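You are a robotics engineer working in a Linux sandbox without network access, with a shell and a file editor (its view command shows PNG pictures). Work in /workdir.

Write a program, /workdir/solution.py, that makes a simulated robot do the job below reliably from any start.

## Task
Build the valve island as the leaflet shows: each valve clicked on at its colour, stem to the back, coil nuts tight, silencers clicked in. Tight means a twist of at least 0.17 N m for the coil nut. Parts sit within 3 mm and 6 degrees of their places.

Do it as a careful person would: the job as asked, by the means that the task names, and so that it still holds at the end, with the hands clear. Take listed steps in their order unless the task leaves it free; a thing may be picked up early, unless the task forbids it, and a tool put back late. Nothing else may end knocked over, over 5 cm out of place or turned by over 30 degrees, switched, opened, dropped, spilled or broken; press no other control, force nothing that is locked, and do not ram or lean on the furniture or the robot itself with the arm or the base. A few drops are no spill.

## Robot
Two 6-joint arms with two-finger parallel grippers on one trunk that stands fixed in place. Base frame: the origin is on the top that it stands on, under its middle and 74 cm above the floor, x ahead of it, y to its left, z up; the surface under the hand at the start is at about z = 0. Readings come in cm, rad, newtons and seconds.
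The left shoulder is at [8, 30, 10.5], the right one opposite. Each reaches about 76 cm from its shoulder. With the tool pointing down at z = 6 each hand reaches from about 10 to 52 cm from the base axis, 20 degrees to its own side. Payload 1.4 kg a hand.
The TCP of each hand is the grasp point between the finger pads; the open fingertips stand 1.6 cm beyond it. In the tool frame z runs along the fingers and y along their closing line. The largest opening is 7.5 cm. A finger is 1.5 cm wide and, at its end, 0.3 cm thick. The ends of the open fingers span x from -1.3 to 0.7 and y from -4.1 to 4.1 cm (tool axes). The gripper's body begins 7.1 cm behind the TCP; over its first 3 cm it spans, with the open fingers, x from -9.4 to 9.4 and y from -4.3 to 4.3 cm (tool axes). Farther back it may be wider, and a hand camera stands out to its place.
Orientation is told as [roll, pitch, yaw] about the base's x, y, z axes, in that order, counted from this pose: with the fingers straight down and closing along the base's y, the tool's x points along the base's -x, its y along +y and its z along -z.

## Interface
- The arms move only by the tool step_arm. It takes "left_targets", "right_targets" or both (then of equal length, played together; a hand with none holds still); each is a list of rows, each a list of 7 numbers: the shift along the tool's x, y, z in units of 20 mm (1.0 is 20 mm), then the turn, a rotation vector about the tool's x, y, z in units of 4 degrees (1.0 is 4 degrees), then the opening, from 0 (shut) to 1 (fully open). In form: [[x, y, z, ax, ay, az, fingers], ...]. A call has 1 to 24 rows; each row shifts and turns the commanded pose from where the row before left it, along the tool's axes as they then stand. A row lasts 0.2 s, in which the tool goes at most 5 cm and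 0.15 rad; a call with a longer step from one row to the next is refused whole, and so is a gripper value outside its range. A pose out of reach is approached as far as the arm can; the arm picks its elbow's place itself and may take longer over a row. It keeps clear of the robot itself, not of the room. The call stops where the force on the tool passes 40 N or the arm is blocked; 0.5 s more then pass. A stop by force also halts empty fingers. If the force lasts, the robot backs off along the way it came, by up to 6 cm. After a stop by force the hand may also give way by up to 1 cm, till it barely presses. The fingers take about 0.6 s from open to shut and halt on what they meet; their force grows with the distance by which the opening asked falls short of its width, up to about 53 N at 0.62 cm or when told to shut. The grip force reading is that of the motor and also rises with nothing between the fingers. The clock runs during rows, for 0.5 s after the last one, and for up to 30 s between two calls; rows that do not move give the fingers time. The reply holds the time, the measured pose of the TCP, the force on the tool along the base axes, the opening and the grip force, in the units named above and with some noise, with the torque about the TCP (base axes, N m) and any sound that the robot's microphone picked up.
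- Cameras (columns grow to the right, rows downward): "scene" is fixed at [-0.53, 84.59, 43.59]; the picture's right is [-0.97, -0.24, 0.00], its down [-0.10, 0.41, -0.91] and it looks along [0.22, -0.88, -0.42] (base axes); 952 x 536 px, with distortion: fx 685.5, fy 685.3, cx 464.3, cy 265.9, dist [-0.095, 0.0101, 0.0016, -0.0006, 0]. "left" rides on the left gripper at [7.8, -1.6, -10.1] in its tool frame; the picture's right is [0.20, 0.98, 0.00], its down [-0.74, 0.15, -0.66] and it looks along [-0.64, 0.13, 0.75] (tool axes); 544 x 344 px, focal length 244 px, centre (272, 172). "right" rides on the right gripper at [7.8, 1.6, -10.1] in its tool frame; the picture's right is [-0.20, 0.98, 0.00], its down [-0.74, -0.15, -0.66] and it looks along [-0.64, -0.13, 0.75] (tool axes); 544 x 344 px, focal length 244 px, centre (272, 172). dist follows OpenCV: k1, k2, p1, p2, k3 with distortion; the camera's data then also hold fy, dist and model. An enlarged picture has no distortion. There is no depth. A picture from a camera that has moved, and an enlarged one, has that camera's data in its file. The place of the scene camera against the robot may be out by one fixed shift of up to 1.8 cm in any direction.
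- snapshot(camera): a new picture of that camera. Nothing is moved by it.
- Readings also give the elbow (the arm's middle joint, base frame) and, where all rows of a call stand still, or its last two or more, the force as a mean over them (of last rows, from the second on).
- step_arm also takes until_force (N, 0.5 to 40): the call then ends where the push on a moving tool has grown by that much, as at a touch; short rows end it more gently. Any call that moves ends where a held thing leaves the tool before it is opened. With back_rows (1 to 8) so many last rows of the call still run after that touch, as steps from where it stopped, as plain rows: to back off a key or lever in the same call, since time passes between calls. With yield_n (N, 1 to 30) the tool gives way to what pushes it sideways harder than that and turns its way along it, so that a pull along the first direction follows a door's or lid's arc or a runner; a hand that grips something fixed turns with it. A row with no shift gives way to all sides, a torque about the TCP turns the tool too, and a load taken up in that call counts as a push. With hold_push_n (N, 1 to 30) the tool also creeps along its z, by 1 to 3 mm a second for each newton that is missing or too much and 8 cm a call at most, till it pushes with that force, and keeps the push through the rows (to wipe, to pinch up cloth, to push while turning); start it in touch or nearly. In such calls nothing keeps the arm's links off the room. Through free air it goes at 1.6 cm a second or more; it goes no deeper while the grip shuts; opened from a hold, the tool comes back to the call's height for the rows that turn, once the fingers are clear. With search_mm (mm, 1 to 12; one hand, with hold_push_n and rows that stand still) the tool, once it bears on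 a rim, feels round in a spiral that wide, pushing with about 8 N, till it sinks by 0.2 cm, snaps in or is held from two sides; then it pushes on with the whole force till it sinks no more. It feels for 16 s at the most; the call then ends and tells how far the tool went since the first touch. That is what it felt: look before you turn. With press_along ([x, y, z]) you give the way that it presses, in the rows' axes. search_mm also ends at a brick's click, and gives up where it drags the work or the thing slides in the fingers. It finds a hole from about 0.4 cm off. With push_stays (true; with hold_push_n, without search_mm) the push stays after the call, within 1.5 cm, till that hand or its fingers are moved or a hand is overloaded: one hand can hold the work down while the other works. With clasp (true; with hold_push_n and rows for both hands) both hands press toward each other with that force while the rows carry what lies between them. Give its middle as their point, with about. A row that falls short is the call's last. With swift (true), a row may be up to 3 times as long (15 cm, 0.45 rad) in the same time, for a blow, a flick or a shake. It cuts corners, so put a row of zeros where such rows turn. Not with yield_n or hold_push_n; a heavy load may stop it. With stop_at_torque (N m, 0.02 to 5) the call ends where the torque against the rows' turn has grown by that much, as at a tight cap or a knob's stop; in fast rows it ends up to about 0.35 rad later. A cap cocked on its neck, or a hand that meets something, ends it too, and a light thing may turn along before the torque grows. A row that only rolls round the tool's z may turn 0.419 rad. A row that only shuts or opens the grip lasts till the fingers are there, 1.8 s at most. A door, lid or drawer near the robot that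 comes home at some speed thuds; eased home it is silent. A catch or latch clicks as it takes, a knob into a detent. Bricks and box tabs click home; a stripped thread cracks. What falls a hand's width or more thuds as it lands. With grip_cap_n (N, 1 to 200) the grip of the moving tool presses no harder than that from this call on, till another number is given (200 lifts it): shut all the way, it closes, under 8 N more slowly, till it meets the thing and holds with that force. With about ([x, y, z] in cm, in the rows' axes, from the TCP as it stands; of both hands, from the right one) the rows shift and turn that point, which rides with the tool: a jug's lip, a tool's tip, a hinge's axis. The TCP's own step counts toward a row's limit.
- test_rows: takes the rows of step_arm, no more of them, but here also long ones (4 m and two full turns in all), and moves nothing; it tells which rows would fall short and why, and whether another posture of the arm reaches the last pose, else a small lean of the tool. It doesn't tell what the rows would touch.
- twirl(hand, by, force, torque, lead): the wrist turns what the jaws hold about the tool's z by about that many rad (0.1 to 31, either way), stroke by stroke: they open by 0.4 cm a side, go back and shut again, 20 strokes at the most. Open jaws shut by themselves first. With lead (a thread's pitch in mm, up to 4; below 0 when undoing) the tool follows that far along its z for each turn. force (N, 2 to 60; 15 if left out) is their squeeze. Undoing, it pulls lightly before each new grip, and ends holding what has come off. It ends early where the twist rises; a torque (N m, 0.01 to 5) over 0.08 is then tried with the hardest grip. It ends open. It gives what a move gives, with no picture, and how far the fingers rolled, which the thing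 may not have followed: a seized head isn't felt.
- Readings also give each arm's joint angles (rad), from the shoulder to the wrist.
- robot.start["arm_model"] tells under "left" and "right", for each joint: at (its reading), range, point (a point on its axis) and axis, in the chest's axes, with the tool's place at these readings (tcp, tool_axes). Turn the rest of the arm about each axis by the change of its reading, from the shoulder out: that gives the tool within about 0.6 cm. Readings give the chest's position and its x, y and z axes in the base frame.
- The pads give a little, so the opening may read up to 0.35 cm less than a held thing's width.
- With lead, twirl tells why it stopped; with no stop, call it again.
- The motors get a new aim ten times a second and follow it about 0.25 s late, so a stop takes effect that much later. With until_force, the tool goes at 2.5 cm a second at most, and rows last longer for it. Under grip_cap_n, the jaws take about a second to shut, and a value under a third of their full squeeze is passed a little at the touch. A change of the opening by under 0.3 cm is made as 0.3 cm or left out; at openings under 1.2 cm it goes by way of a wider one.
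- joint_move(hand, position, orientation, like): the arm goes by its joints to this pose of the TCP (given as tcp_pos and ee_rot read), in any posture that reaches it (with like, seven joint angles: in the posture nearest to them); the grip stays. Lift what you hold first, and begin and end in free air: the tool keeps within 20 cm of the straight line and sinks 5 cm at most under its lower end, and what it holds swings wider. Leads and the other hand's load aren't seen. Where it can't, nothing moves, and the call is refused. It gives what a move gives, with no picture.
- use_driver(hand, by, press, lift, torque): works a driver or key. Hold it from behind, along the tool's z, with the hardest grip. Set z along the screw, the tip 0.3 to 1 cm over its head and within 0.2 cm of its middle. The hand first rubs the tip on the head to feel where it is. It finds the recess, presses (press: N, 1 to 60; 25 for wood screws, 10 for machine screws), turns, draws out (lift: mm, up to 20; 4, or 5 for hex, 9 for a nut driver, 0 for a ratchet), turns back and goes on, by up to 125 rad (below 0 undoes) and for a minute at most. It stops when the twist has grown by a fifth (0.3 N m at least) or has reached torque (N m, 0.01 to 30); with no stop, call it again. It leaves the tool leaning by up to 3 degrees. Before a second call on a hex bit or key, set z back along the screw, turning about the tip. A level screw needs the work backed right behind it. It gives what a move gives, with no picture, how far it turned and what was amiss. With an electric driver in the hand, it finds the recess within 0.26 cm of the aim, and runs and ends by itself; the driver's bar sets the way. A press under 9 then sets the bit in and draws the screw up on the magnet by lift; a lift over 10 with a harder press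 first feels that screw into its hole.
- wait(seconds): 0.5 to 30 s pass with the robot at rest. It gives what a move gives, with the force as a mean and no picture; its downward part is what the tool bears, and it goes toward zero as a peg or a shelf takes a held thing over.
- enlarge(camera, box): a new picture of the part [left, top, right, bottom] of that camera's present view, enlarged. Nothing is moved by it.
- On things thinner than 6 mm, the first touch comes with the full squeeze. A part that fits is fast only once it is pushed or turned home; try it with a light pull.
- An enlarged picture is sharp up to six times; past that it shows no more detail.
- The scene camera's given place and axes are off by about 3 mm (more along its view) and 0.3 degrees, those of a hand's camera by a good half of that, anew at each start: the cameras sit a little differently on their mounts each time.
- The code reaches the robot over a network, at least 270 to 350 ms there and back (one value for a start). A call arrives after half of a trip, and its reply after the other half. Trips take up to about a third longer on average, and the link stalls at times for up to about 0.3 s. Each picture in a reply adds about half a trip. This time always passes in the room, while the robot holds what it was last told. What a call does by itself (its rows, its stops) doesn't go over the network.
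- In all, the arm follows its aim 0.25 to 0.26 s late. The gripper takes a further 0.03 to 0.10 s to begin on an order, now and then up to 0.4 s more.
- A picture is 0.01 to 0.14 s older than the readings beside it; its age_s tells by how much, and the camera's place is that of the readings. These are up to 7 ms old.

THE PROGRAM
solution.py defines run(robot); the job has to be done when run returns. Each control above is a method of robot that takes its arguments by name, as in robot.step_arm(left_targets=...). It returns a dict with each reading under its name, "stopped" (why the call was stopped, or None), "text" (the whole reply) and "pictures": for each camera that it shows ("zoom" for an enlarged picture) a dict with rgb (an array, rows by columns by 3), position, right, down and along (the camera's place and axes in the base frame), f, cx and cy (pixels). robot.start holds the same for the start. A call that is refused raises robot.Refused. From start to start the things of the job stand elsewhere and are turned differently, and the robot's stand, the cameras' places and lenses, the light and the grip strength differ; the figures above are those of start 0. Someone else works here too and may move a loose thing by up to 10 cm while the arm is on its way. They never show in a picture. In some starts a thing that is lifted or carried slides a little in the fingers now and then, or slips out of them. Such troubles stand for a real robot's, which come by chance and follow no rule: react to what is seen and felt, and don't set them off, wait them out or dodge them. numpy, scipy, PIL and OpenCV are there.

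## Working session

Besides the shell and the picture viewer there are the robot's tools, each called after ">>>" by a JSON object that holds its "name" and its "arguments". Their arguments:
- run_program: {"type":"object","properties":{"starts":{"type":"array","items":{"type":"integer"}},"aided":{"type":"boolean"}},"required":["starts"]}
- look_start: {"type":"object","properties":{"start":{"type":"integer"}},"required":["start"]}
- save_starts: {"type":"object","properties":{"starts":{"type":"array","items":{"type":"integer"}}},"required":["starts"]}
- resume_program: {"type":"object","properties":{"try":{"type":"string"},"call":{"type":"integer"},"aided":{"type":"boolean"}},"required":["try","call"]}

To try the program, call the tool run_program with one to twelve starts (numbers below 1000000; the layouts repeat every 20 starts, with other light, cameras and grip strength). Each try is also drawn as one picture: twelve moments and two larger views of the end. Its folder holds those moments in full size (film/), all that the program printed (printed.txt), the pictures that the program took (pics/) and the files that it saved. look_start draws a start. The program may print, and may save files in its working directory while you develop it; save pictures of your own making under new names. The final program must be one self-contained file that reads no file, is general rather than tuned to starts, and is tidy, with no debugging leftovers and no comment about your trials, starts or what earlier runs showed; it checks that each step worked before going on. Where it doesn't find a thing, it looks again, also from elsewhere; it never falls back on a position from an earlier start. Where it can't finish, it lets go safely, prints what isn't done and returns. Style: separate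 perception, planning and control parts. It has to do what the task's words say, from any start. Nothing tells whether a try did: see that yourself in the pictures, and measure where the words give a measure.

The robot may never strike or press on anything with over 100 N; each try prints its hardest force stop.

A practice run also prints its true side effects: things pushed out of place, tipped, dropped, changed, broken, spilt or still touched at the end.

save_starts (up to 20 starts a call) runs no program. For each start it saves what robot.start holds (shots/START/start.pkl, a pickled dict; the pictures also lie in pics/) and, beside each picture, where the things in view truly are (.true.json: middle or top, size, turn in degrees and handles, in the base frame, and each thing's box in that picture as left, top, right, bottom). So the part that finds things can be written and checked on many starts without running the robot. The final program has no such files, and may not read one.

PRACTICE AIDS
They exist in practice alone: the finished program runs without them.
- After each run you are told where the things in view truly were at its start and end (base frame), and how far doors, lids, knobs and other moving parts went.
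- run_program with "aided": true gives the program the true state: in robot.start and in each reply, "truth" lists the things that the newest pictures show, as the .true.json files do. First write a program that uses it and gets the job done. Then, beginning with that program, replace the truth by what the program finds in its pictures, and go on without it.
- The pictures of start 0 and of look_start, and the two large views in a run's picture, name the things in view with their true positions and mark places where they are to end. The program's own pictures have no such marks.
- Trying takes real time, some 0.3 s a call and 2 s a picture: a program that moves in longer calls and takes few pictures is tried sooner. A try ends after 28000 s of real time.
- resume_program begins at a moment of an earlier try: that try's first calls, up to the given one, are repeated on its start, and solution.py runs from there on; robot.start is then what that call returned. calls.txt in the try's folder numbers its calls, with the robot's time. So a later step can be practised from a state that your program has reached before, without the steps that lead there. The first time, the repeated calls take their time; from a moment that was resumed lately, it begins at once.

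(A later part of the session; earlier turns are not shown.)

>>> {"name": "run_program", "arguments": {"starts": [29], "aided": true}}

```text
start 29: the program ran to its end; ended at 382 s after 86 calls; force stops 0; side effects: none; picture: runs/050_start29/film.png
truly, at the start (base frame, cm): black gasket middle [48.2, 8.8, 1.6], turned -90.0 degrees; black gasket middle [48.2, 2.8, 1.6], turned -90.0 degrees; solenoid coil middle [23.2, -22.2, 1.4], turned -114.0 degrees; black gasket middle [48.2, -3.2, 1.6], turned -90.0 degrees; solenoid coil middle [28.8, -21.6, 1.4], turned -100.0 degrees; red valve middle [40.6, -5.2, 1.6], turned 167.0 degrees; coil nut middle [15.4, 16.1, 0.7], turned -77.0 degrees; yellow valve middle [38.4, 13.8, 1.6], turned 97.0 degrees; coil nut middle [24.3, 23.6, 0.7], turned -73.0 degrees; blue valve middle [41.5, 3.9, 1.6], turned -55.0 degrees; coil nut middle [40.1, 27.5, 0.7], turned -48.0 degrees; silencer middle [48.2, -9.2, 2.9], turned -90.0 degrees; silencer middle [43.5, -14.8, 0.9], turned -130.0 degrees; valve ball middle [43.7, 36.0, 2.1], turned -90.0 degrees; valve ball middle [43.7, 40.4, 2.1], turned -90.0 degrees; red gasket middle [43.7, 45.4, 1.6], turned -90.0 degrees
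truly, at the end (base frame, cm): black gasket middle [48.2, 8.8, 1.6], turned -90.0 degrees; black gasket middle [48.2, 2.8, 1.6], turned -90.0 degrees; solenoid coil middle [23.2, -22.2, 1.4], turned -114.0 degrees; black gasket middle [48.2, -3.2, 1.6], turned -90.0 degrees; solenoid coil middle [28.8, -21.6, 1.4], turned -100.0 degrees; red valve middle [40.6, -5.2, 1.6], turned 167.0 degrees; coil nut middle [15.4, 16.1, 0.7], turned -77.0 degrees; yellow valve middle [38.4, 13.8, 1.6], turned 97.0 degrees; coil nut middle [24.3, 23.6, 0.7], turned -73.0 degrees; blue valve middle [41.5, 3.9, 1.6], turned -55.0 degrees; coil nut middle [40.1, 27.5, 0.7], turned -48.0 degrees; silencer middle [48.2, -9.2, 2.9], turned -90.0 degrees; silencer middle [43.5, -14.8, 0.9], turned -130.0 degrees; new element middle [25.7, -39.0, 1.7], turned -90.0 degrees; valve head body middle [29.9, 45.0, 3.3], turned -90.0 degrees; red gasket middle [43.7, 51.2, 1.6], turned -90.0 degrees
```

```bash
cd /workdir; cat runs/050_start29/log.txt
```

```text
[68 c16 p0] 0.004 0 [ 0.09 -0.06 -2.44] [0.09 0.05 4.74] expected 1.92
[131 c30 p0] 0.006 0 [ 0.01  0.12 -2.53] [-0.06 -0.27  4.81] expected 2.88
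[194 c44 p0] 0.104 -0.1 [ 0.   -0.05 -1.4 ] [-0.29 -0.19  0.37] expected 0.9599999999999975
[256 c58 p0] 0.106 -0.1 [-0.04  0.06 -1.41] [-0.36 -0.23  0.24] expected 1.439999999999998
[319 c72 p0] 0.0014 0 [0.01 0.07 0.28] [0.11 0.08 2.29] expected 0.672
[382 c86 p0] 0.504 -0.5 [-0.02  0.07 -1.37] [-0.52 -0.28 -0.06] expected 0.9600000000000009
[382 c86 p0] time_s: 379.1
left_tcp_pos: [36.12, 48.6, 23.21]
left_ee_rot: [0.225, -0.122, -0.674]
left_ft_force: [1.5, 0.7, 2.6]
left_torque: [-0.01, 0.06, 0.03]
left_width: 7.51
left_grasp_force: 0.0
left_joint angles: [-0.447, 0.237, 0.0, 1.129, 1.518, 1.56, -1.105]
left_elbow: [13.39, 33.49, 36.2]
right_tcp_pos: [39.81, -29.52, 12.22]
right_ee_rot: [0.009, 0.019, -0.005]
right_ft_force: [-0.1, 0.1, -0.1]
right_torque: [0.0, -0.01, -0.01]
right_width: 7.51
right_grasp_force: 0.1
right_joint angles: [0.009, 0.452, 0.0, 1.285, 1.426, 1.562, 0.014]
right_elbow: [19.5, -29.91, 34.29]
left joints allow a turn about the tool's z of: [0.873, -0.349]
chest position: [-0.01, 0.0, 10.48]
chest axes: [[1.0, 0.0, 0.0], [0.0, 1.0, 0.0], [0.0, 0.0, 1.0]]
```

```bash
cd /workdir; cat src/e_scene.py
```

```text
# ======================================================================================
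# Perception: the scene as it is known from all pictures
# ======================================================================================

GOOD_PART, FAIR_PART, GOOD_MANIFOLD = 0.55, 0.4, 0.55
WORK_ZONE = 37
LOOKS = {"brass": ["brass", "glare"]}


class Part:
    """A part. While it is held, grip is its pose in the tool's frame and width is the fingers' opening.

    Once it is mounted, seat is its y on the manifold; it is home when it has clicked, and firm when that is checked.
    """

    def __init__(self, kind, pose, quality):
        self.kind, self.pose, self.quality = kind, pose, quality
        self.grip, self.width, self.mishaps = None, None, 0
        self.seat, self.home, self.firm = None, False, False
        self.turns, self.proud, self.label = 0.0, 0.0, np.zeros(4)

    @property
    def mounted(self):
        return self.seat is not None

    @property
    def middle(self):
        return moved(self.pose, self.kind.body)

    @property
    def label_known(self):
        second, first = np.sort(self.label)[-2:]
        return first - second > 1.2

    def weigh_label(self, shot, others):
        """Adds a picture's evidence on a coil's label, and turns the pose so that the label is on its -x face."""
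        self.label += label_evidence(shot, self.pose, others)
        side = int(self.label.argmax())
        self.pose, self.label = self.pose @ spins(4)[side], np.roll(self.label, -side)


class Clutter:
    """What else stands on the table: wherever no picture has shown the bare mat, or a known thing, behind a place."""

    CELL = 0.5
    LEVELS = np.array([0.3, 1.0, 2.0, 3.5, 5.0, 7.0, 9.0, 11.0, 13.0])

    def __init__(self):
        axes = [np.arange(low, high, self.CELL) for low, high in zip(FIELD_LOW, FIELD_HIGH)]
        self.upright = np.stack(np.meshgrid(*axes, self.LEVELS, indexing="ij"), -1).astype(np.float32)
        self.leaning = self.upright + np.outer(self.LEVELS / LEAFLET_SLOPE, X).astype(np.float32)
        self.unseen = np.ones((2, *self.upright.shape[:3]), bool)
        self._field = None

    def carve(self, shot, known, held=()):
        mat = cv2.morphologyEx((shot.colours.like("mat") > 0.5).astype(np.uint8), cv2.MORPH_OPEN, round_kernel(5))
        tape = (shot.colours.like("yellow") > 0.3) & cv2.dilate(mat, round_kernel(21))
        floor = cv2.morphologyEx(mat | tape | shot.covered(known), cv2.MORPH_CLOSE, round_kernel(5))
        floor = (floor > 0) & ~shot.covered(shot.hand_bodies() + list(held))
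        for points, unseen in zip((self.upright, self.leaning), self.unseen):
            pixels = shot.pixels(points[unseen])
            free = shot.view.inside(pixels)
            free[free] = floor[tuple(pixels[free, ::-1].astype(int).T)]
            unseen[unseen] = ~free
        self._field = None

    def heights(self):
        """Columns where something may stand, and slopes where a leaflet may lean."""
        columns = np.r_[0, self.LEVELS[1:], self.LEVELS[-1] + 1][np.cumprod(self.unseen[0], axis=2).sum(2)]
        columns = ndimage.grey_opening(columns, size=(2, 2))
        leaning = ndimage.binary_opening(self.unseen[1].all(2), np.ones((3, 16)))
        leaning[:int((24 - FIELD_LOW[0]) / self.CELL)] = False
        columns[ndimage.binary_dilation(leaning, np.ones((11, 3)))] = 0
        behind = np.cumsum(np.cumsum(leaning, axis=0) > 0, axis=0) * self.CELL
        return np.where(behind > 0, np.minimum(behind * LEAFLET_SLOPE, 27), columns)

    def distance(self, points):
        if self._field is None:
            heights = self.heights()[..., None]
            empty = (np.arange(64) * self.CELL > heights) | (heights == 0)
            self._field = (ndimage.distance_transform_edt(empty) * self.CELL - 0.25).astype(np.float32)
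        index = (points - np.r_[FIELD_LOW, 0]) / self.CELL
        return ndimage.map_coordinates(self._field, index.T, order=1, mode="nearest")


class Scene:
    def __init__(self, calibration):
        self.calibration = calibration
        self.colours, self.manifold_shape, self.rack = None, None, None
        self.parts, self.clutter, self.last_seen = [], Clutter(), {}

    @property
    def manifold(self):
        return self.calibration.manifold()

    def fixtures(self):
        return [(self.manifold_shape, self.manifold)] + ([] if self.rack is None else [(RACK, self.rack)])

    def bodies(self, without=None):
        """The known things, but for the table and for what is held."""
        return self.fixtures() + [(p.kind.shape, p.pose) for p in self.parts if p is not without and p.grip is None]

    def surroundings(self, shot, without=None):
        """Everything that shows in a shot, but for one part."""
        held = [(p.kind.shape, shot.tool @ p.grip) for p in self.parts if p.grip is not None and p is not without]
        return shot.hand_bodies() + self.bodies(without) + held + [(TABLE, np.eye(4))]

    def loose(self, kind):
        return [p for p in self.parts if p.kind is kind and not p.mounted]

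    def missing(self, kind):
        return NEEDED[kind] - sum(p.kind is kind for p in self.parts)

    def forget(self, part, place, fallen):
        """Notes that a part is lost near a place."""
        self.parts.remove(part)
        self.last_seen[part.kind] = (place, fallen)

    def fit_held(self, shot, part):
        """A held part's pose in the tool's frame: near where it was, unless it fits clearly better farther off."""
        lever, others, best = adjoint(inverse(part.grip)), self.surroundings(shot, part), None
        for shift, swing, turn in ((0.15, 1.5, 0.8), (0.4, 7, 1.5), (0.9, 16, 3)):
            if swing < 10 or best.quality < 0.72:
                doubt = lever @ spread((shift, 0.12, shift), np.array([turn, swing, turn]) * DEG) @ lever.T
                fit = fit_part(shot, part.kind.shape, shot.tool @ part.grip, doubt, others)
                best = fit if best is None or fit.quality > best.quality + 0.04 else best
        log("  grip", "q %.2f share %.2f" % (best.quality, best.share), to_step(inverse(shot.tool) @ best.pose @ inverse(part.grip)) * (1, 1, 1, 57, 57, 57))  #dev
        show(shot, best, part.kind.name)  #dev
        return inverse(shot.tool) @ best.pose if best.quality > FAIR_PART else part.grip

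    def fit_slid(self, shot, part):
        """The pose in the tool's frame of a part that has slid down in the fingers and hangs by some other piece."""
        others = self.surroundings(shot, part)
        fit = max((fit_leaning(shot, part.kind, shifted(shot.tool @ part.grip, -drop * Z), others) for drop in range(4)),
                  key=lambda fit: fit.quality)
        show(shot, fit, part.kind.name)  #dev
        log("  slid", "q %.2f" % fit.quality, truth_of(part, fit.pose))  #dev
        return inverse(shot.tool) @ (fit.pose if fit.quality > FAIR_PART else shifted(shot.tool @ part.grip, -1.5 * Z))

    def fit_seated(self, shot, part):
        """Fits a part that has been let go at a seat: on its guides, unless it fits clearly better off them."""
        def fitted(turn, doubt):
            return fit_part(shot, part.kind.shape, seat @ frame(0.2 * Z, about(2, turn * DEG)), doubt, others)

        seat, others = self.manifold @ part.kind.seated(part.seat), self.surroundings(shot, part)
        on_guides = spread((0.04, 0.04, 0.35), (DEG, DEG, 3 * DEG))
        guided, loose = fitted(0, on_guides), fitted(0, spread((0.4, 0.4, 0.5), 7 * DEG))
        if part.kind is COIL and guided.quality < 0.65:
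            spun = max((fitted(turn, on_guides) for turn in range(-40, 41, 10) if turn), key=lambda fit: fit.quality)
            guided = spun if spun.quality > guided.quality + 0.1 else guided
        fit = loose if loose.quality > guided.quality + 0.06 else guided
        show(shot, fit, part.kind.name)  #dev
        log("  off seat", part.kind.name, "q %.2f %.2f share %.2f" % (guided.quality, loose.quality, fit.share), to_step(inverse(seat) @ fit.pose) * (1, 1, 1, 57, 57, 57), truth_of(part, fit.pose))  #dev
        fit.quality *= fit.share > 0.3
        return fit

    def off_seat(self, shot, part, fit):
        """Takes in a fit of a part at a seat. Returns the part's small step from the seat."""
        part.pose = fit.pose
        if part.kind is COIL:
            part.weigh_label(shot, self.surroundings(shot, part))
        return to_step(inverse(self.manifold @ part.kind.seated(part.seat)) @ part.pose) * (1, 1, 1, 1, 1, not part.kind.round)

    def find_manifold(self, shots):
        """Looks for the manifold by its tabs and takes in the best sight of it."""
        lever = adjoint(frame((-3.4, 0, DECK)))
        doubt, sights = lever @ spread((0.3, 0.3, 0.8), (4 * DEG, 4 * DEG, 2 * DEG)) @ lever.T, []
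        for shot in shots:
            others = shot.hand_bodies() + [(TABLE, np.eye(4))]
            for pose, order in manifold_guesses(shot):
                if self.colours in (None, order):
                    fit = fit_model(shot.view, shot.camera, manifold_shape(order), pose, doubt, others)
                    if fit.quality > GOOD_MANIFOLD and fit.count > 100:
                        sights.append((fit.quality * math.sqrt(fit.count), fit, shot, order))
        if not sights:
            return False
        _, fit, shot, order = max(sights, key=lambda sight: sight[0])
        if self.colours is None:
            self.colours, self.manifold_shape = order, manifold_shape(order)
            self.calibration.state[:3] = *fit.pose[:2, 3], math.atan2(fit.pose[1, 0], fit.pose[0, 0])
        self._learn(shot, fit)
        return True

    def sight_manifold(self, shot):
        """Fits the manifold where it is expected, and learns from that where the camera is."""
        doubt = 6 * self.calibration.doubt(shot.hand, shot.q)
        island, members = self.manifold_shape, [self.manifold_shape]
        for part in self.parts:
            if part.firm and part.kind in VALVES.values():
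                island = island.joined(part.kind.shape, part.kind.seated(part.seat))
                members.append(part.kind.shape)
        others = [body for body in self.surroundings(shot) if body[0] not in members]
        fit = fit_model(shot.view, shot.camera, island, self.manifold, doubt, others)
        show(shot, fit)  #dev
        if fit.quality > GOOD_MANIFOLD and fit.count > 80:
            self._learn(shot, fit)
        return shot.sighted is not None

    def _learn(self, shot, fit):
        seen = inverse(shot.camera) @ fit.pose
        self.calibration.learn(shot.hand, shot.q, seen, fit.covariance)
        shot.sighted = self.calibration.blend(shot.hand, shot.q, seen, fit.covariance)
        for part in self.parts:
            if part.firm:
                part.pose = self.manifold @ part.kind.seated(part.seat)

    def _ways(self, kind, place, fallen):
        """The ways in which a part that is seen at a place may rest, each with the height of what carries it."""
        at_rack = kind is GASKET if self.rack is None else self._off_rack(place) < 2.5
        levels = {0.0}
        if fallen:
            firm = [(p.kind.shape, p.pose) for p in self.parts if p.mounted] + self.fixtures()
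            depths = [cast(firm, place * (1, 1, 0) + offset + 20 * Z, -Z[None])[0][0] for offset in (0, X, -X, Y, -Y)]
            levels |= {round(20 - depth, 1) for depth in depths if np.isfinite(depth)}
        ways = {(n, level) for n in range(len(kind.rests) if fallen else kind.usual) for level in levels}
        if kind is SILENCER or (kind is GASKET and at_rack):
            ways.discard((0, 0.0))
        if at_rack and kind.stored:
            ways.add((0, kind.stored))
        return sorted(ways)

    def _judge(self, kind, pose, shots):
        """Fits a guess in the first shot and checks it in the two others that show it best."""
        def fitted(shot, start, shift, yaw):
            return fit_part(shot, kind.shape, start, resting_doubt(start, shift, yaw), self.surroundings(shot))

        fits = [fitted(shots[0], pose, 0.25, 7 * DEG)]
        pose, middle = fits[0].pose, moved(fits[0].pose, kind.body)
        if fits[0].quality < 0.7 * GOOD_PART or fits[0].share < 0.5:
            return 0.0, pose
        corners = moved(pose, kind.shape.solids[0].corners)
        showing = [s for s in shots[1:] if s.sees(corners).mean() > 0.8]
        showing.sort(key=lambda s: np.linalg.norm(s.camera[:3, 3] - middle))
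        fits += [fit for fit in (fitted(s, pose, 0.2, 4 * DEG) for s in showing[:2]) if fit.share > 0.6]
        places = np.array([moved(fit.pose, kind.body) for fit in fits])
        qualities = np.array([fit.quality for fit in fits])
        mean = np.average(places, axis=0, weights=qualities ** 2 + 1e-9)
        scatter = np.linalg.norm(places - mean, axis=1).mean()
        return (qualities.mean() + qualities.max()) / 2 - 0.3 * max(0, scatter - 0.12), shifted(pose, mean - middle)

    def identify(self, kinds, place, shots, fallen):
        """The part that best explains a patch of colour in the first shot, or None."""
        others, found = self.surroundings(shots[0])[:-1], []
        for kind in kinds:
            for pose, way in resting_guesses(shots[0], kind, place, self._ways(kind, place, fallen), others):
                quality, pose = self._judge(kind, pose, shots)
                found.append(Part(kind, pose, quality - (way >= kind.usual) * (0.22 if kind is NUT else 0.04)))
        best = max(found, key=lambda part: part.quality, default=None)
        return best if best and best.quality > GOOD_PART else None

    def search(self, shots, wanted=tuple(NEEDED), near=None, fallen=False):
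        """Looks in shots for the wanted parts that are missing: in the work zone, or round a place."""
        hidden = [shot.covered(self.surroundings(shot), but=("mat", "white", "deck", "mirror")) for shot in shots]
        for colour in dict.fromkeys(kind.colour for kind in wanted if self.missing(kind) > 0):
            kinds = [kind for kind in NEEDED if kind.colour == colour]
            seeds = [(shot, place) for shot, mask in zip(shots, hidden) for look in LOOKS.get(colour, [colour])
                     for place in patches(shot, look, mask) if self._may_lie_at(place, near)]
            seeds.sort(key=lambda seed: np.linalg.norm(seed[0].camera[:3, 3] - seed[1]))
            found, refused = [], []
            for shot, place in seeds:
                ray = unit(place - shot.camera[:3, 3])[None]
                if (np.isfinite(cast([(p.kind.shape, p.pose) for p in found], shot.camera[:3, 3], ray)[0][0])
                        or sum(np.linalg.norm(place - other) < 2 for other in refused) >= 4):
                    continue
                part = self.identify(kinds, place, [shot] + [s for s in shots if s is not shot], fallen)
                if part and self._has_room(part):
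                    found.append(part)
                else:
                    refused.append(place)
            for part in sorted(found, key=lambda p: -p.quality):
                if self.missing(part.kind) > 0 and self._has_room(part):
                    part.mishaps = int(fallen)
                    self.parts.append(part)
                    for shot in shots if part.kind is COIL else ():
                        part.weigh_label(shot, self.surroundings(shot, part))

    def _has_room(self, part):
        """Whether the core of a part that was found lies outside all known things."""
        body = part.kind.body
        core = moved(part.pose, body + np.vstack([share * (part.kind.shape.solids[0].corners - body) for share in (0, 0.5)]))
        return all(shape.distance(moved(inverse(pose), core)).min() > -0.05 for shape, pose in self.bodies())

    def _may_lie_at(self, place, near):
        x, y, _ = moved(inverse(self.manifold), place)
        if near is not None:
            return np.linalg.norm(place - near) < 16
        return abs(y) < WORK_ZONE and x < 29 and np.linalg.norm(place[:2]) > 5

    def _find_rack(self, shots):
        """Fits the rack under the gaskets that it holds, and drops those that it turns out not to hold."""
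        sights, raised = [], [p for p in self.loose(GASKET) if p.pose[2, 3] > 1]
        for gasket, post in itertools.product(raised, POSTS):
            pose = frame(gasket.pose[:3, 3] * (1, 1, 0), self.manifold[:3, :3]) @ frame(-Y * post)
            for shot in sorted(shots, key=lambda s: -s.sees(moved(pose, RACK.skin[::10])).mean())[:2]:
                fit = fit_model(shot.view, shot.camera, RACK, pose, resting_doubt(pose, 0.3, 2 * DEG), self.surroundings(shot))
                sights.append((fit.quality * math.sqrt(fit.count), fit.quality, fit.pose))
        _, quality, pose = max(sights, key=lambda sight: sight[0], default=(0, 0, None))
        if quality > 0.45:
            self.rack = pose
            self.parts = [p for p in self.parts if p not in raised or self._off_rack(p.middle) < 0.7]

    def _off_rack(self, place):
        return RACK.distance(moved(inverse(self.rack), place[None]))[0]

    def take_stock(self, shots):
        """Finds the rack and the parts in shots of the whole table, and notes what else stands on it."""
        self.search(shots, [GASKET])
        self._find_rack(shots)
        for _ in range(2):
            self.search(shots)
        self.carve(shots)

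    def carve(self, shots):
        for shot in shots:
            held = [(p.kind.shape, shot.tool @ p.grip) for p in self.parts if p.grip is not None]
            self.clutter.carve(shot, self.bodies(), held)
```

```bash
cd /workdir; cat src/c_vision.py src/d_detect.py
```

```text
# ======================================================================================
# Perception: pictures, colours, and fitting a model to a picture
# ======================================================================================

MAT_TINT = np.exp([-0.30, 0.0, -0.12])


def ramp(value, zero, one):
    return np.clip((value - zero) / (one - zero), 0, 1)


class Colours:
    """How well colours, scaled so that the mat has brightness 1, agree with each material."""

    VIVID, PALE = (0.1, 0.4), (0.08, 0.18)
    HUES = {"red": (1, 12, VIVID), "orange": (37, 5, VIVID), "brass": (50, 13, VIVID), "yellow": (47, 8, VIVID),
            "blue": (214, 16, VIVID), "mat": (153, 18, PALE)}

    def __init__(self, rgb):
        hsv = cv2.cvtColor(np.ascontiguousarray(rgb, np.float32), cv2.COLOR_RGB2HSV)
        self.hue, self.value = hsv[..., 0], hsv[..., 2]
        self.chroma = hsv[..., 1] * self.value / (self.value + 0.06)

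    def _tinted(self, hue, width, chroma):
        return ramp(np.abs((self.hue - hue + 180) % 360 - 180), 2 * width, width) * ramp(self.chroma, *chroma)

    def like(self, material):
        if material == "yellow":
            washed_out = self._tinted(57, 13, (0.1, 0.27)) * ramp(self.value, 1.15, 1.4)
            return np.maximum(self._tinted(*self.HUES[material]), washed_out)
        if material in self.HUES:
            return self._tinted(*self.HUES[material])
        if material == "polished brass":
            return np.maximum(self.like("brass"), self.like("glare"))
        if material == "sinter":
            return np.maximum(self.like("orange"), self.like("brass") * ramp(self.value, 1.1, 0.8))
        if material == "glare":
            return ramp(self.value, 1.3, 1.6) * ramp(self.chroma, 0.4, 0.3)
        if material == "hole":
            return ramp(self.value, 1.2, 0.7)
        if material in ("black", "finger"):
            return ramp(self.value, 1.1, 0.55) * ramp(self.chroma * self.value, 0.2, 0.09)
        if material == "sheen":
            return np.maximum(self.like("black"), ramp(self.value, 1.9, 1.4) * ramp(self.chroma, 0.22, 0.15))
        if material == "knurl":
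            return np.maximum(ramp(np.abs(self.hue - 65), 50, 30), ramp(self.value, 0.5, 0.25))
        if material == "steel":
            return 1 - 0.6 * self.like("mat")
        if material in ("deck", "white"):
            return ramp(self.value, 0.45, 0.8) * ramp(self.chroma, 0.22, 0.12)
        return np.ones_like(self.value)


class View:
    """A picture with its lens; the camera's pose is kept apart from it."""

    def __init__(self, picture, balance=None):
        self.f, self.centre = picture["f"], np.array([picture["cx"], picture["cy"]])
        rgb = picture["rgb"].astype(np.float32)
        overexposed = (rgb[..., 0] > 248) & (rgb[..., 2] < 0.7 * rgb[..., 1])
        rgb[overexposed, 0] = np.maximum(rgb[overexposed, 0], rgb[overexposed, 1] / 0.87)
        self.size = np.array(rgb.shape[1::-1])
        self.balance = self._mat_colour(rgb, balance)
        self.rgb = rgb / self.balance

    @staticmethod
    def _mat_colour(rgb, fallback):
        pixels = rgb[::4, ::4].reshape(-1, 3)
        log = np.log(pixels + 1)
        a, b = log[:, 0] - log[:, 1], log[:, 1] - log[:, 2]
        mat = pixels[(a < -0.18) & (a > -0.5) & (b > -0.03) & (b < 0.25) & (pixels[:, 1] > 40)]
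        if len(mat) < 0.04 * len(pixels):
            return np.full(3, 115, np.float32) if fallback is None else fallback
        tint = np.median(mat / mat[:, 1:2], axis=0) / MAT_TINT
        return (tint * np.percentile(mat[:, 1], 65)).astype(np.float32)

    def project(self, points):
        return self.centre + self.f * points[..., :2] / np.maximum(points[..., 2:], 1e-3)

    def rays(self, pixels):
        rays = np.c_[(np.atleast_2d(pixels) - self.centre) / self.f, np.ones(len(np.atleast_2d(pixels)))]
        return rays / np.linalg.norm(rays, axis=1, keepdims=True)

    def inside(self, pixels, margin=0):
        return ((pixels > margin) & (pixels < self.size - margin)).all(-1)

    def sample(self, pixels, image=None):
        grid = (pixels - 0.5).astype(np.float32)
        return cv2.remap(self.rgb if image is None else image, grid[..., 0], grid[..., 1],
                         cv2.INTER_LINEAR, borderMode=cv2.BORDER_REPLICATE)


class Edges:
    """A model's edges in one view, and how well the picture supports them at each sideways offset."""

    SIDE = 2

    def __init__(self, view, camera, shape, pose, scene, search, count):
        self.view, self.camera = view, camera
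        self._choose(shape, pose, [(shape, pose)] + list(scene), count)
        if len(self.points):
            self._measure(int(np.clip(search, 3, 40)))

    def _choose(self, shape, pose, bodies, count):
        view, local = self.view, inverse(self.camera) @ pose
        eye = inverse(local)[:3, 3]
        spacing = 5 * np.linalg.norm(eye - shape.middle) / view.f
        parts = [(*s.outline(eye, spacing), s.weight) for s in shape.visible if s.weight]
        points, tangents = np.vstack([p[0] for p in parts]), np.vstack([p[1] for p in parts])
        weights = np.concatenate([np.full(len(p[0]), p[2]) for p in parts])
        seen = moved(local, points)
        pixels = view.project(seen)
        along = view.project(seen + 0.01 * tangents @ local[:3, :3].T) - pixels
        normals = along[:, ::-1] * (1, -1) / (np.linalg.norm(along, axis=1, keepdims=True) + 1e-9)
        aslant = np.linalg.norm(np.cross(tangents @ local[:3, :3].T, seen), axis=1) / np.linalg.norm(seen, axis=1)
        keep = np.flatnonzero(view.inside(pixels, 4) & (seen[:, 2] > 2))
        if len(keep) > 3 * count:
            keep = keep[np.linspace(0, len(keep) - 1, 3 * count).astype(int)]
        points, weights, seen, pixels, normals = (a[keep] for a in (points, weights, seen, pixels, normals))
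        distance, slack = np.linalg.norm(seen, axis=1), 0.7 / np.maximum(aslant[keep], 0.4)
        gap = np.maximum(1.5, 0.06 * view.f / distance)[:, None] * normals
        probes = np.vstack([pixels + k * gap for k in (-1, 1, -2.5, 2.5)])
        depth, what = cast(bodies, self.camera[:3, 3], view.rays(probes) @ self.camera[:3, :3].T)
        depth, what = depth.reshape(4, -1) - distance, what.reshape(4, -1, 3)
        own = what[..., 0] == 0
        hidden = np.where(own, depth < -slack, depth < -0.25)
        touching = own[:2] & (np.abs(depth[:2]) < slack)
        good = touching.any(0) & ~hidden[:2].any(0) & ~(hidden[2:] & ~own[2:]).any(0) & (what[0] != what[1]).any(1)
        good = np.flatnonzero(good)
        sides = np.c_[materials(bodies, what[0, good]), materials(bodies, what[1, good])]
        faint = np.isin(sides, ("mirror", "mat")).all(1)
        keep, sides = good[~faint], sides[~faint]
        self.points, self.pixels, self.normals, self.sides = points[keep], pixels[keep], normals[keep], sides
        self.weights = weights[keep] * np.where(sides[:, 0] == sides[:, 1], 0.5, 1.0)

    def _measure(self, search):
        self.search, k = search, self.SIDE
        offsets = np.arange(-search - k, search + k + 1)
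        line = self.pixels[:, None] + offsets[:, None] * self.normals[:, None]
        along = self.normals[:, None, ::-1] * (1, -1)
        rgb = np.mean([self.view.sample(line + t * along) for t in (-1.5, 0, 1.5)], axis=0)
        step = rgb[:, k + 1:1 - k] - rgb[:, k - 1:-1 - k]
        grey = step.mean(2, keepdims=True)
        change = np.sqrt(grey[..., 0] ** 2 + 2 * ((step - grey) ** 2).sum(2))
        contrast = change / (rgb[:, k:-k].mean(2) + 0.4)
        colours = Colours(rgb)
        first, second = np.ones((2, *rgb.shape[:2]), np.float32)
        for material in np.unique(self.sides):
            like = colours.like(material)
            for side, store in enumerate((first, second)):
                rows = self.sides[:, side] == material
                store[rows] = like[rows]
        right_way = (0.1 + 0.9 * first[:, :-2 * k]) * (0.1 + 0.9 * second[:, 2 * k:])
        wrong_way = (0.1 + 0.9 * first[:, 2 * k:]) * (0.1 + 0.9 * second[:, :-2 * k])
        agreement = np.sqrt(right_way) * np.minimum(1, right_way / wrong_way)
        before, here, after = change[:, :-2], change[:, 1:-1], change[:, 2:]
        peak = np.pad((here >= before) & (here > after), ((0, 0), (1, 1)))
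        fraction = np.pad(0.5 * (after - before) / (2 * here - before - after + 1e-9), ((0, 0), (1, 1)))
        self.offsets = np.arange(-search, search + 1) + np.where(peak, fraction, 0)
        self.scores = peak * agreement * contrast ** 2 / (contrast ** 2 + 0.07 ** 2) * self.view.inside(line[:, k:-k], 2)

    def linearised(self, pose):
        """Each edge point's sideways offset at a pose, and its change with a small step of the pose."""
        local = inverse(self.camera) @ pose
        seen = moved(local, self.points)
        slope = np.c_[self.normals, -(self.normals * seen[:, :2]).sum(1) / seen[:, 2]] * self.view.f / seen[:, 2:]
        slope = slope @ local[:3, :3]
        return ((self.view.project(seen) - self.pixels) * self.normals).sum(1), np.c_[slope, np.cross(self.points, slope)]

    def support(self, offsets, blur):
        """Summed support of rows of offsets."""
        smooth = cv2.GaussianBlur(self.scores.astype(np.float32), (2 * int(3 * blur) + 1, 1), blur,
                                  borderType=cv2.BORDER_CONSTANT)
        smooth = np.pad(np.minimum(smooth * blur * 2.5, 1), ((0, 0), (1, 1))) * self.weights[:, None]
        index = np.clip(np.rint(offsets).astype(np.int32) + self.search + 1, 0, 2 * self.search + 2)
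        return smooth[np.arange(len(smooth)), index].sum(-1)

    def nearest(self, offsets, blur):
        """The best picture edge near each offset: the way to it and its worth."""
        miss = self.offsets - offsets[:, None]
        worth = self.scores * np.exp(-0.5 * (miss / blur) ** 2)
        rows, best = np.arange(len(worth)), worth.argmax(1)
        return miss[rows, best], worth[rows, best]


class Fit:
    """A fitted pose, the covariance of a small step from it, and the share of its edges that were found."""

    def __init__(self, pose, covariance, quality=0.0, count=0, edges=None):
        self.pose, self.covariance, self.quality, self.count, self.edges = pose, covariance, quality, count, edges
        self.share = 0.0


def best_step(edges, pose, covariance, random):
    """Searches the likely steps from a pose for the one that the picture supports best."""
    offsets, slope = edges.linearised(pose)
    information = np.linalg.inv(covariance)
    reach = np.sqrt(np.mean(np.sum(slope @ covariance * slope, axis=1)))
    steps = random.multivariate_normal(np.zeros(6), covariance, 1200, method="cholesky")
    steps[0] = 0
    blur = max(1.0, reach / 3)
    while True:
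        worth = edges.support(offsets + steps @ slope.T, blur) - 0.004 * edges.weights.sum() * np.sum(
            steps @ information * steps, axis=1)
        elite = steps[np.argsort(-worth)[:12]]
        if blur <= 1.0:
            return elite[0]
        local = np.linalg.inv(information + slope.T @ slope / (len(slope) * 0.4 * blur ** 2))
        steps = np.repeat(elite, 40, axis=0) + random.multivariate_normal(np.zeros(6), local, 480, method="cholesky")
        steps[::40] = elite
        blur = max(1.0, blur / 1.5)


def fit_model(view, camera, shape, expected, covariance, scene, start=None, count=300):
    """Fits a shape's pose to a view, given where it is expected and the other bodies in the scene."""
    random = np.random.default_rng(0)
    information = np.linalg.inv(covariance)
    pose, open_range = expected if start is None else start, covariance
    result = Fit(expected, covariance)
    for attempt in range(3):
        local = inverse(camera) @ pose
        pixel = np.linalg.norm(moved(local, shape.middle)) / view.f
        reach = math.sqrt(open_range.diagonal()[:3].max() + open_range.diagonal()[3:].max() * shape.reach ** 2) / pixel
        edges = Edges(view, camera, shape, pose, scene, 2.2 * reach + 3, count)
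        if len(edges.points) < 12:
            return result
        before = pose
        if attempt < 2:
            pose = pose @ from_step(best_step(edges, pose, open_range, random))
        for blur in (2.0, 1.5, 1.2, 1.0, 1.0):
            offsets, slope = edges.linearised(pose)
            miss, worth = edges.nearest(offsets, blur)
            weight = worth * edges.weights / (0.6 ** 2 + (0.015 / pixel) ** 2) / max(1, len(miss) / 40)
            normal = information + slope.T @ (slope * weight[:, None])
            pull = slope.T @ (weight * miss) + information @ to_step(inverse(pose) @ expected)
            pose = pose @ from_step(np.linalg.solve(normal, pull))
        offsets, slope = edges.linearised(pose)
        worth = edges.nearest(offsets, max(1.2, 0.04 / pixel))[1]
        result = Fit(pose, np.linalg.inv(normal), worth @ edges.weights / edges.weights.sum(), len(worth), edges)
        change = np.abs(offsets - edges.linearised(before)[0]).mean()
        if change < 1.0:
            break
        open_range = np.linalg.inv(information + slope.T @ slope / (len(slope) * (0.3 * change + 1) ** 2))
    return result


# ======================================================================================
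# Perception: finding things in one picture
# ======================================================================================

FIELD_LOW, FIELD_HIGH = np.array([-6.0, -62.0]), np.array([66.0, 70.0])
UNTELLING = ("none", "any", "mirror")


class Shot:
    """A picture from a hand's camera, with the arm's posture and opening when it was taken."""

    def __init__(self, picture, hand, width, calibration, balance=None):
        self.hand, self.width, self.calibration = hand, width, calibration
        self.view = View(picture, balance)
        self.q = calibration.chains[hand].backward(read_camera(picture) @ inverse(calibration.mounts[hand]))
        self.colours = Colours(cv2.GaussianBlur(self.view.rgb, (0, 0), max(0.6, self.view.f / 400)))
        self.sighted = None

    @property
    def camera(self):
        """The camera's true pose: by the manifold where that was sighted, else by the calibration."""
        if self.sighted is None:
            return self.calibration.camera(self.hand, self.q)
        return self.calibration.manifold() @ inverse(self.sighted)

    @property
    def tool(self):
        return self.camera @ inverse(self.calibration.mount(self.hand))

    def hand_bodies(self):
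        return hand_bodies(self.tool, self.width)

    def pixels(self, points):
        return self.view.project(moved(inverse(self.camera), points))

    def rays(self, pixels):
        return self.view.rays(pixels) @ self.camera[:3, :3].T

    def on_level(self, pixels, height):
        rays, eye = self.rays(pixels), self.camera[:3, 3]
        return eye + rays * (height - eye[2]) / np.minimum(rays[:, 2:], -1e-3)

    def sees(self, points, bodies=()):
        """Which points lie in the picture, hidden neither by the hand nor by other bodies."""
        offsets = np.atleast_2d(points) - self.camera[:3, 3]
        distance = np.linalg.norm(offsets, axis=1)
        depth = cast(self.hand_bodies() + list(bodies), self.camera[:3, 3], offsets / distance[:, None])[0]
        return self.view.inside(self.pixels(np.atleast_2d(points)), 2) & (depth > distance - 0.2)

    def covered(self, bodies, margin=1, but=()):
        """A mask of the pixels that bodies cover, but for their faces of some materials."""
        columns, rows = np.meshgrid(*(np.arange(2, n, 4) for n in self.view.size))
        what = cast(bodies, self.camera[:3, 3], self.rays(np.c_[columns.ravel(), rows.ravel()]))[1]
        mask = ~np.isin(materials(bodies, what), ("none", *but)).reshape(rows.shape)
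        mask = cv2.dilate(mask.astype(np.uint8), np.ones((2 * margin + 1,) * 2))
        return cv2.resize(mask, tuple(self.view.size.tolist()), interpolation=cv2.INTER_NEAREST) > 0


def round_kernel(size):
    return cv2.getStructuringElement(cv2.MORPH_ELLIPSE, (size, size))


def patches(shot, colour, hidden, height=1.5, narrowest=1.5, largest=45):
    """The middles of the patches of a colour, as places at a height above the table."""
    grid = np.stack(np.meshgrid(*(np.arange(a, b, 0.2) for a, b in zip(FIELD_LOW, FIELD_HIGH)), indexing="ij"), -1)
    pixels = shot.pixels(np.dstack([grid, np.full(grid.shape[:2], height)]))
    like = shot.view.sample(pixels, (shot.colours.like(colour) * ~hidden).astype(np.float32))
    mask = ((like > 0.4) & shot.view.inside(pixels)).astype(np.uint8)
    if narrowest:
        mask = cv2.morphologyEx(mask, cv2.MORPH_CLOSE, round_kernel(7))
        mask = cv2.morphologyEx(mask, cv2.MORPH_OPEN, round_kernel(int(narrowest / 0.2)))
    _, _, stats, middles = cv2.connectedComponentsWithStats(mask)
    return [np.r_[FIELD_LOW + 0.2 * middle[::-1], height]
            for area, middle in zip(stats[1:, cv2.CC_STAT_AREA] * 0.04, middles[1:]) if 0.4 < area < largest]


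def manifold_guesses(shot):
    """Poses and colour orders of the manifold, from pairs of coloured tabs that have the mat before them."""
    hidden, mat = shot.covered(shot.hand_bodies(), 0), shot.colours.like("mat").astype(np.float32)
    tabs = {c: [p for p in patches(shot, c, hidden, DECK - 0.2, 0, 9)
                if shot.view.sample(shot.pixels(p - np.outer((1.5, 2, 3), X))[None], mat).max() > 0.5] for c in COLOURS}
    for order in itertools.permutations(COLOURS):
        for i, j in itertools.combinations(range(3), 2):
            for first, second in itertools.product(tabs[order[i]], tabs[order[j]]):
                row = first - second
                if abs(np.linalg.norm(row) / (STATIONS[i] - STATIONS[j]) - 1) < 0.17 and row[1] > 2 * abs(row[0]):
                    R = about(2, math.atan2(-row[0], row[1]))
                    yield frame((first + second) * (0.5, 0.5, 0) + R @ (3.4, -(STATIONS[i] + STATIONS[j]) / 2, 0), R), order


class Window:
    """A coarse grid of pixels round a place, on which the colours of a shape at rest are tried."""

    STEP, SLIDE = 0.25, 8

    def __init__(self, shot, place, reach, others):
        self.shot, self.eye = shot, shot.camera[:3, 3]
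        local = moved(inverse(shot.camera), place)
        self.spacing = self.STEP * shot.view.f / local[2]
        half = int(reach * np.linalg.norm(local) / local[2] / self.STEP) + 1 + self.SLIDE
        steps = np.arange(-half, half + 1) * self.spacing
        self.middle = shot.pixels(place)
        self.grid = self.middle + np.stack(np.meshgrid(steps, steps), -1)
        rays = shot.rays(self.grid.reshape(-1, 2))
        open_view = cast(others, self.eye, rays)[0] > np.linalg.norm(local) - 0.5
        self.open = open_view.reshape(self.grid.shape[:2]) & shot.view.inside(self.grid)
        self.colours = Colours(shot.view.sample(self.grid, cv2.blur(shot.view.rgb, (max(1, int(self.spacing)),) * 2)))
        self.inner = rays.reshape(*self.grid.shape[:2], 3)[self.SLIDE:-self.SLIDE, self.SLIDE:-self.SLIDE]
        self.gains = {}

    def best_place(self, shape, pose, pivot):
        """Slides a pose to where its colours fit best. Returns the area that they gain, and the pose."""
        what = cast([(shape, pose)], self.eye, self.inner.reshape(-1, 3))[1]
        faces = materials([(shape, pose)], what).reshape(self.inner.shape[:2])
        score = np.zeros((2 * self.SLIDE + 1,) * 2, np.float32)
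        for material in set(np.unique(faces)) - set(UNTELLING):
            if material not in self.gains:
                gain = self.colours.like(material) - (0.7 if material in ("steel", "knurl") else 0.45)
                self.gains[material] = (gain * self.open).astype(np.float32)
            score += cv2.matchTemplate(self.gains[material], (faces == material).astype(np.float32), cv2.TM_CCORR)
        row, column = np.unravel_index(score.argmax(), score.shape)
        point = moved(pose, pivot)
        pixel = self.shot.pixels(point) + (np.array([column, row]) - self.SLIDE) * self.spacing
        return score.max() * self.STEP ** 2, shifted(pose, self.shot.on_level(pixel, point[2])[0] - point)


def resting_guesses(shot, kind, place, ways, others, count=4):
    """Of the ways of resting (number, level) near a place, the few poses whose colours agree best with the picture."""
    reach = np.linalg.norm(kind.shape.corners - kind.body, axis=1).max()
    window, tried = Window(shot, place, reach, others), []
    for number, level in ways:
        rest, period = kind.rests[number]
        spot = shot.on_level(window.middle, level + moved(rest, kind.body)[2])[0]
        for yaw in np.arange(0, max(period - 0.01, 0.01), 18 * DEG):
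            pose = frame((spot[0], spot[1], level), about(2, yaw)) @ rest
            tried.append((*window.best_place(kind.shape, pose, kind.body), (number, level), yaw, period + 1e-6))
    tried.sort(key=lambda t: -t[0])
    chosen = []
    for gain, pose, way, yaw, period in tried:
        apart = [abs((yaw - y + period / 2) % period - period / 2) for _, w, y in chosen if w == way]
        if gain > max(0.5, (0.8 if apart else 0.6) * tried[0][0]) and min(apart, default=HALF) > 25 * DEG:
            chosen.append((pose, way, yaw))
    return [(pose, way[0]) for pose, way, _ in chosen[:count]]


def resting_doubt(pose, shift, yaw, height=0.05, tilt=0.4 * DEG):
    """Covariance of a small step of a thing that may slide and turn on what carries it."""
    turn = adjoint(frame(R=pose[:3, :3].T))
    return turn @ spread((shift, shift, height), (tilt, tilt, yaw)) @ turn.T


def colour_agreement(shot, shape, pose, others):
    """The share of a shape's picture that has the right colours, and the share of it that is in sight."""
    corners = shot.pixels(moved(pose, shape.corners))
    grid = np.stack(np.meshgrid(*np.linspace(corners.min(0), corners.max(0), 28).T), -1)
    rays, eye = shot.rays(grid.reshape(-1, 2)), shot.camera[:3, 3]
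    depth, what = cast([(shape, pose)], eye, rays)
    faces = materials([(shape, pose)], what)
    telling = ~np.isin(faces, UNTELLING)
    in_sight = telling & (depth < cast(others, eye, rays)[0] + 0.05) & shot.view.inside(grid).ravel()
    colours = Colours(shot.view.sample(grid))
    agreeing = sum(colours.like(m).ravel()[in_sight & (faces == m)].sum() for m in np.unique(faces[in_sight]))
    return agreeing / (in_sight.sum() + 1e-9), in_sight.sum() / (telling.sum() + 1e-9)


def fit_part(shot, shape, pose, covariance, others):
    """Fits a part by its edges. The fit's quality also counts its colours, and its share tells how much was in sight."""
    fit = fit_model(shot.view, shot.camera, shape, pose, covariance, others, count=150)
    agreement, fit.share = colour_agreement(shot, shape, fit.pose, others)
    fit.quality = math.sqrt(fit.quality) * agreement
    return fit


def fit_leaning(shot, kind, pose, others):
    """Fits a part that may have come to rest aslant, against something else."""
    pivot = moved(pose, kind.body)
    starts = [frame(pivot, rotation(22 * DEG * axis)) @ frame(-pivot) @ pose for axis in (0 * X, X, -X, Y, -Y)]
    return max((fit_part(shot, kind.shape, start, resting_doubt(start, 0.4, 7 * DEG, 0.35, 9 * DEG), others)
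                for start in starts), key=lambda fit: fit.quality)


def label_evidence(shot, pose, others):
    """For each side of a coil, counted from its -x face: above zero where the light label shows, below where not."""
    across, up = np.meshgrid(np.linspace(-0.9, 0.9, 13), (-1.05, -0.9, -0.25, 0, 0.25, 0.9, 1.05))
    face = np.stack([np.full(up.shape, -1.41), across, up + COIL_HEIGHT / 2], -1)
    evidence = np.zeros(4)
    for side, spin in enumerate(spins(4)):
        points = moved(pose @ spin, face)
        pixels = shot.pixels(points)
        facing = -(pose @ spin)[:3, 0] @ unit(shot.camera[:3, 3] - points[3, 6])
        if facing > 0.15 and shot.sees(points.reshape(-1, 3), others).mean() > 0.9:
            grey = shot.view.sample(pixels).mean(2)
            ratio = (np.percentile(grey[2:5], 70) + 0.03) / (np.median(grey[[0, 1, 5, 6]]) + 0.03)
            sharpness = ramp(np.linalg.norm(pixels[0, 6] - pixels[-1, 6]), 4, 16) * ramp(facing, 0.15, 0.35)
            evidence[side] = sharpness * np.clip((ratio - 1.4) / 0.3, -1, 2)
    return evidence


def lens_of(picture):
    return {"size": np.array(picture["rgb"].shape[1::-1]), "centre": (picture["cx"], picture["cy"]), "f": picture["f"]}


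def zoom_box(lens, points):
    """The part of a picture, of the picture's own shape, that holds points given in the camera's frame."""
    size = lens["size"]
    pixels = np.clip(lens["centre"] + lens["f"] * points[:, :2] / np.maximum(points[:, 2:], 1), 0, size)
    extent = np.rint(size * np.clip((np.ptp(pixels, axis=0) / size).max(), 0.25, 1))
    corner = np.rint(np.clip((pixels.min(0) + pixels.max(0) - extent) / 2, 0, size - extent))
    return np.r_[corner, corner + extent].astype(int).tolist()
```

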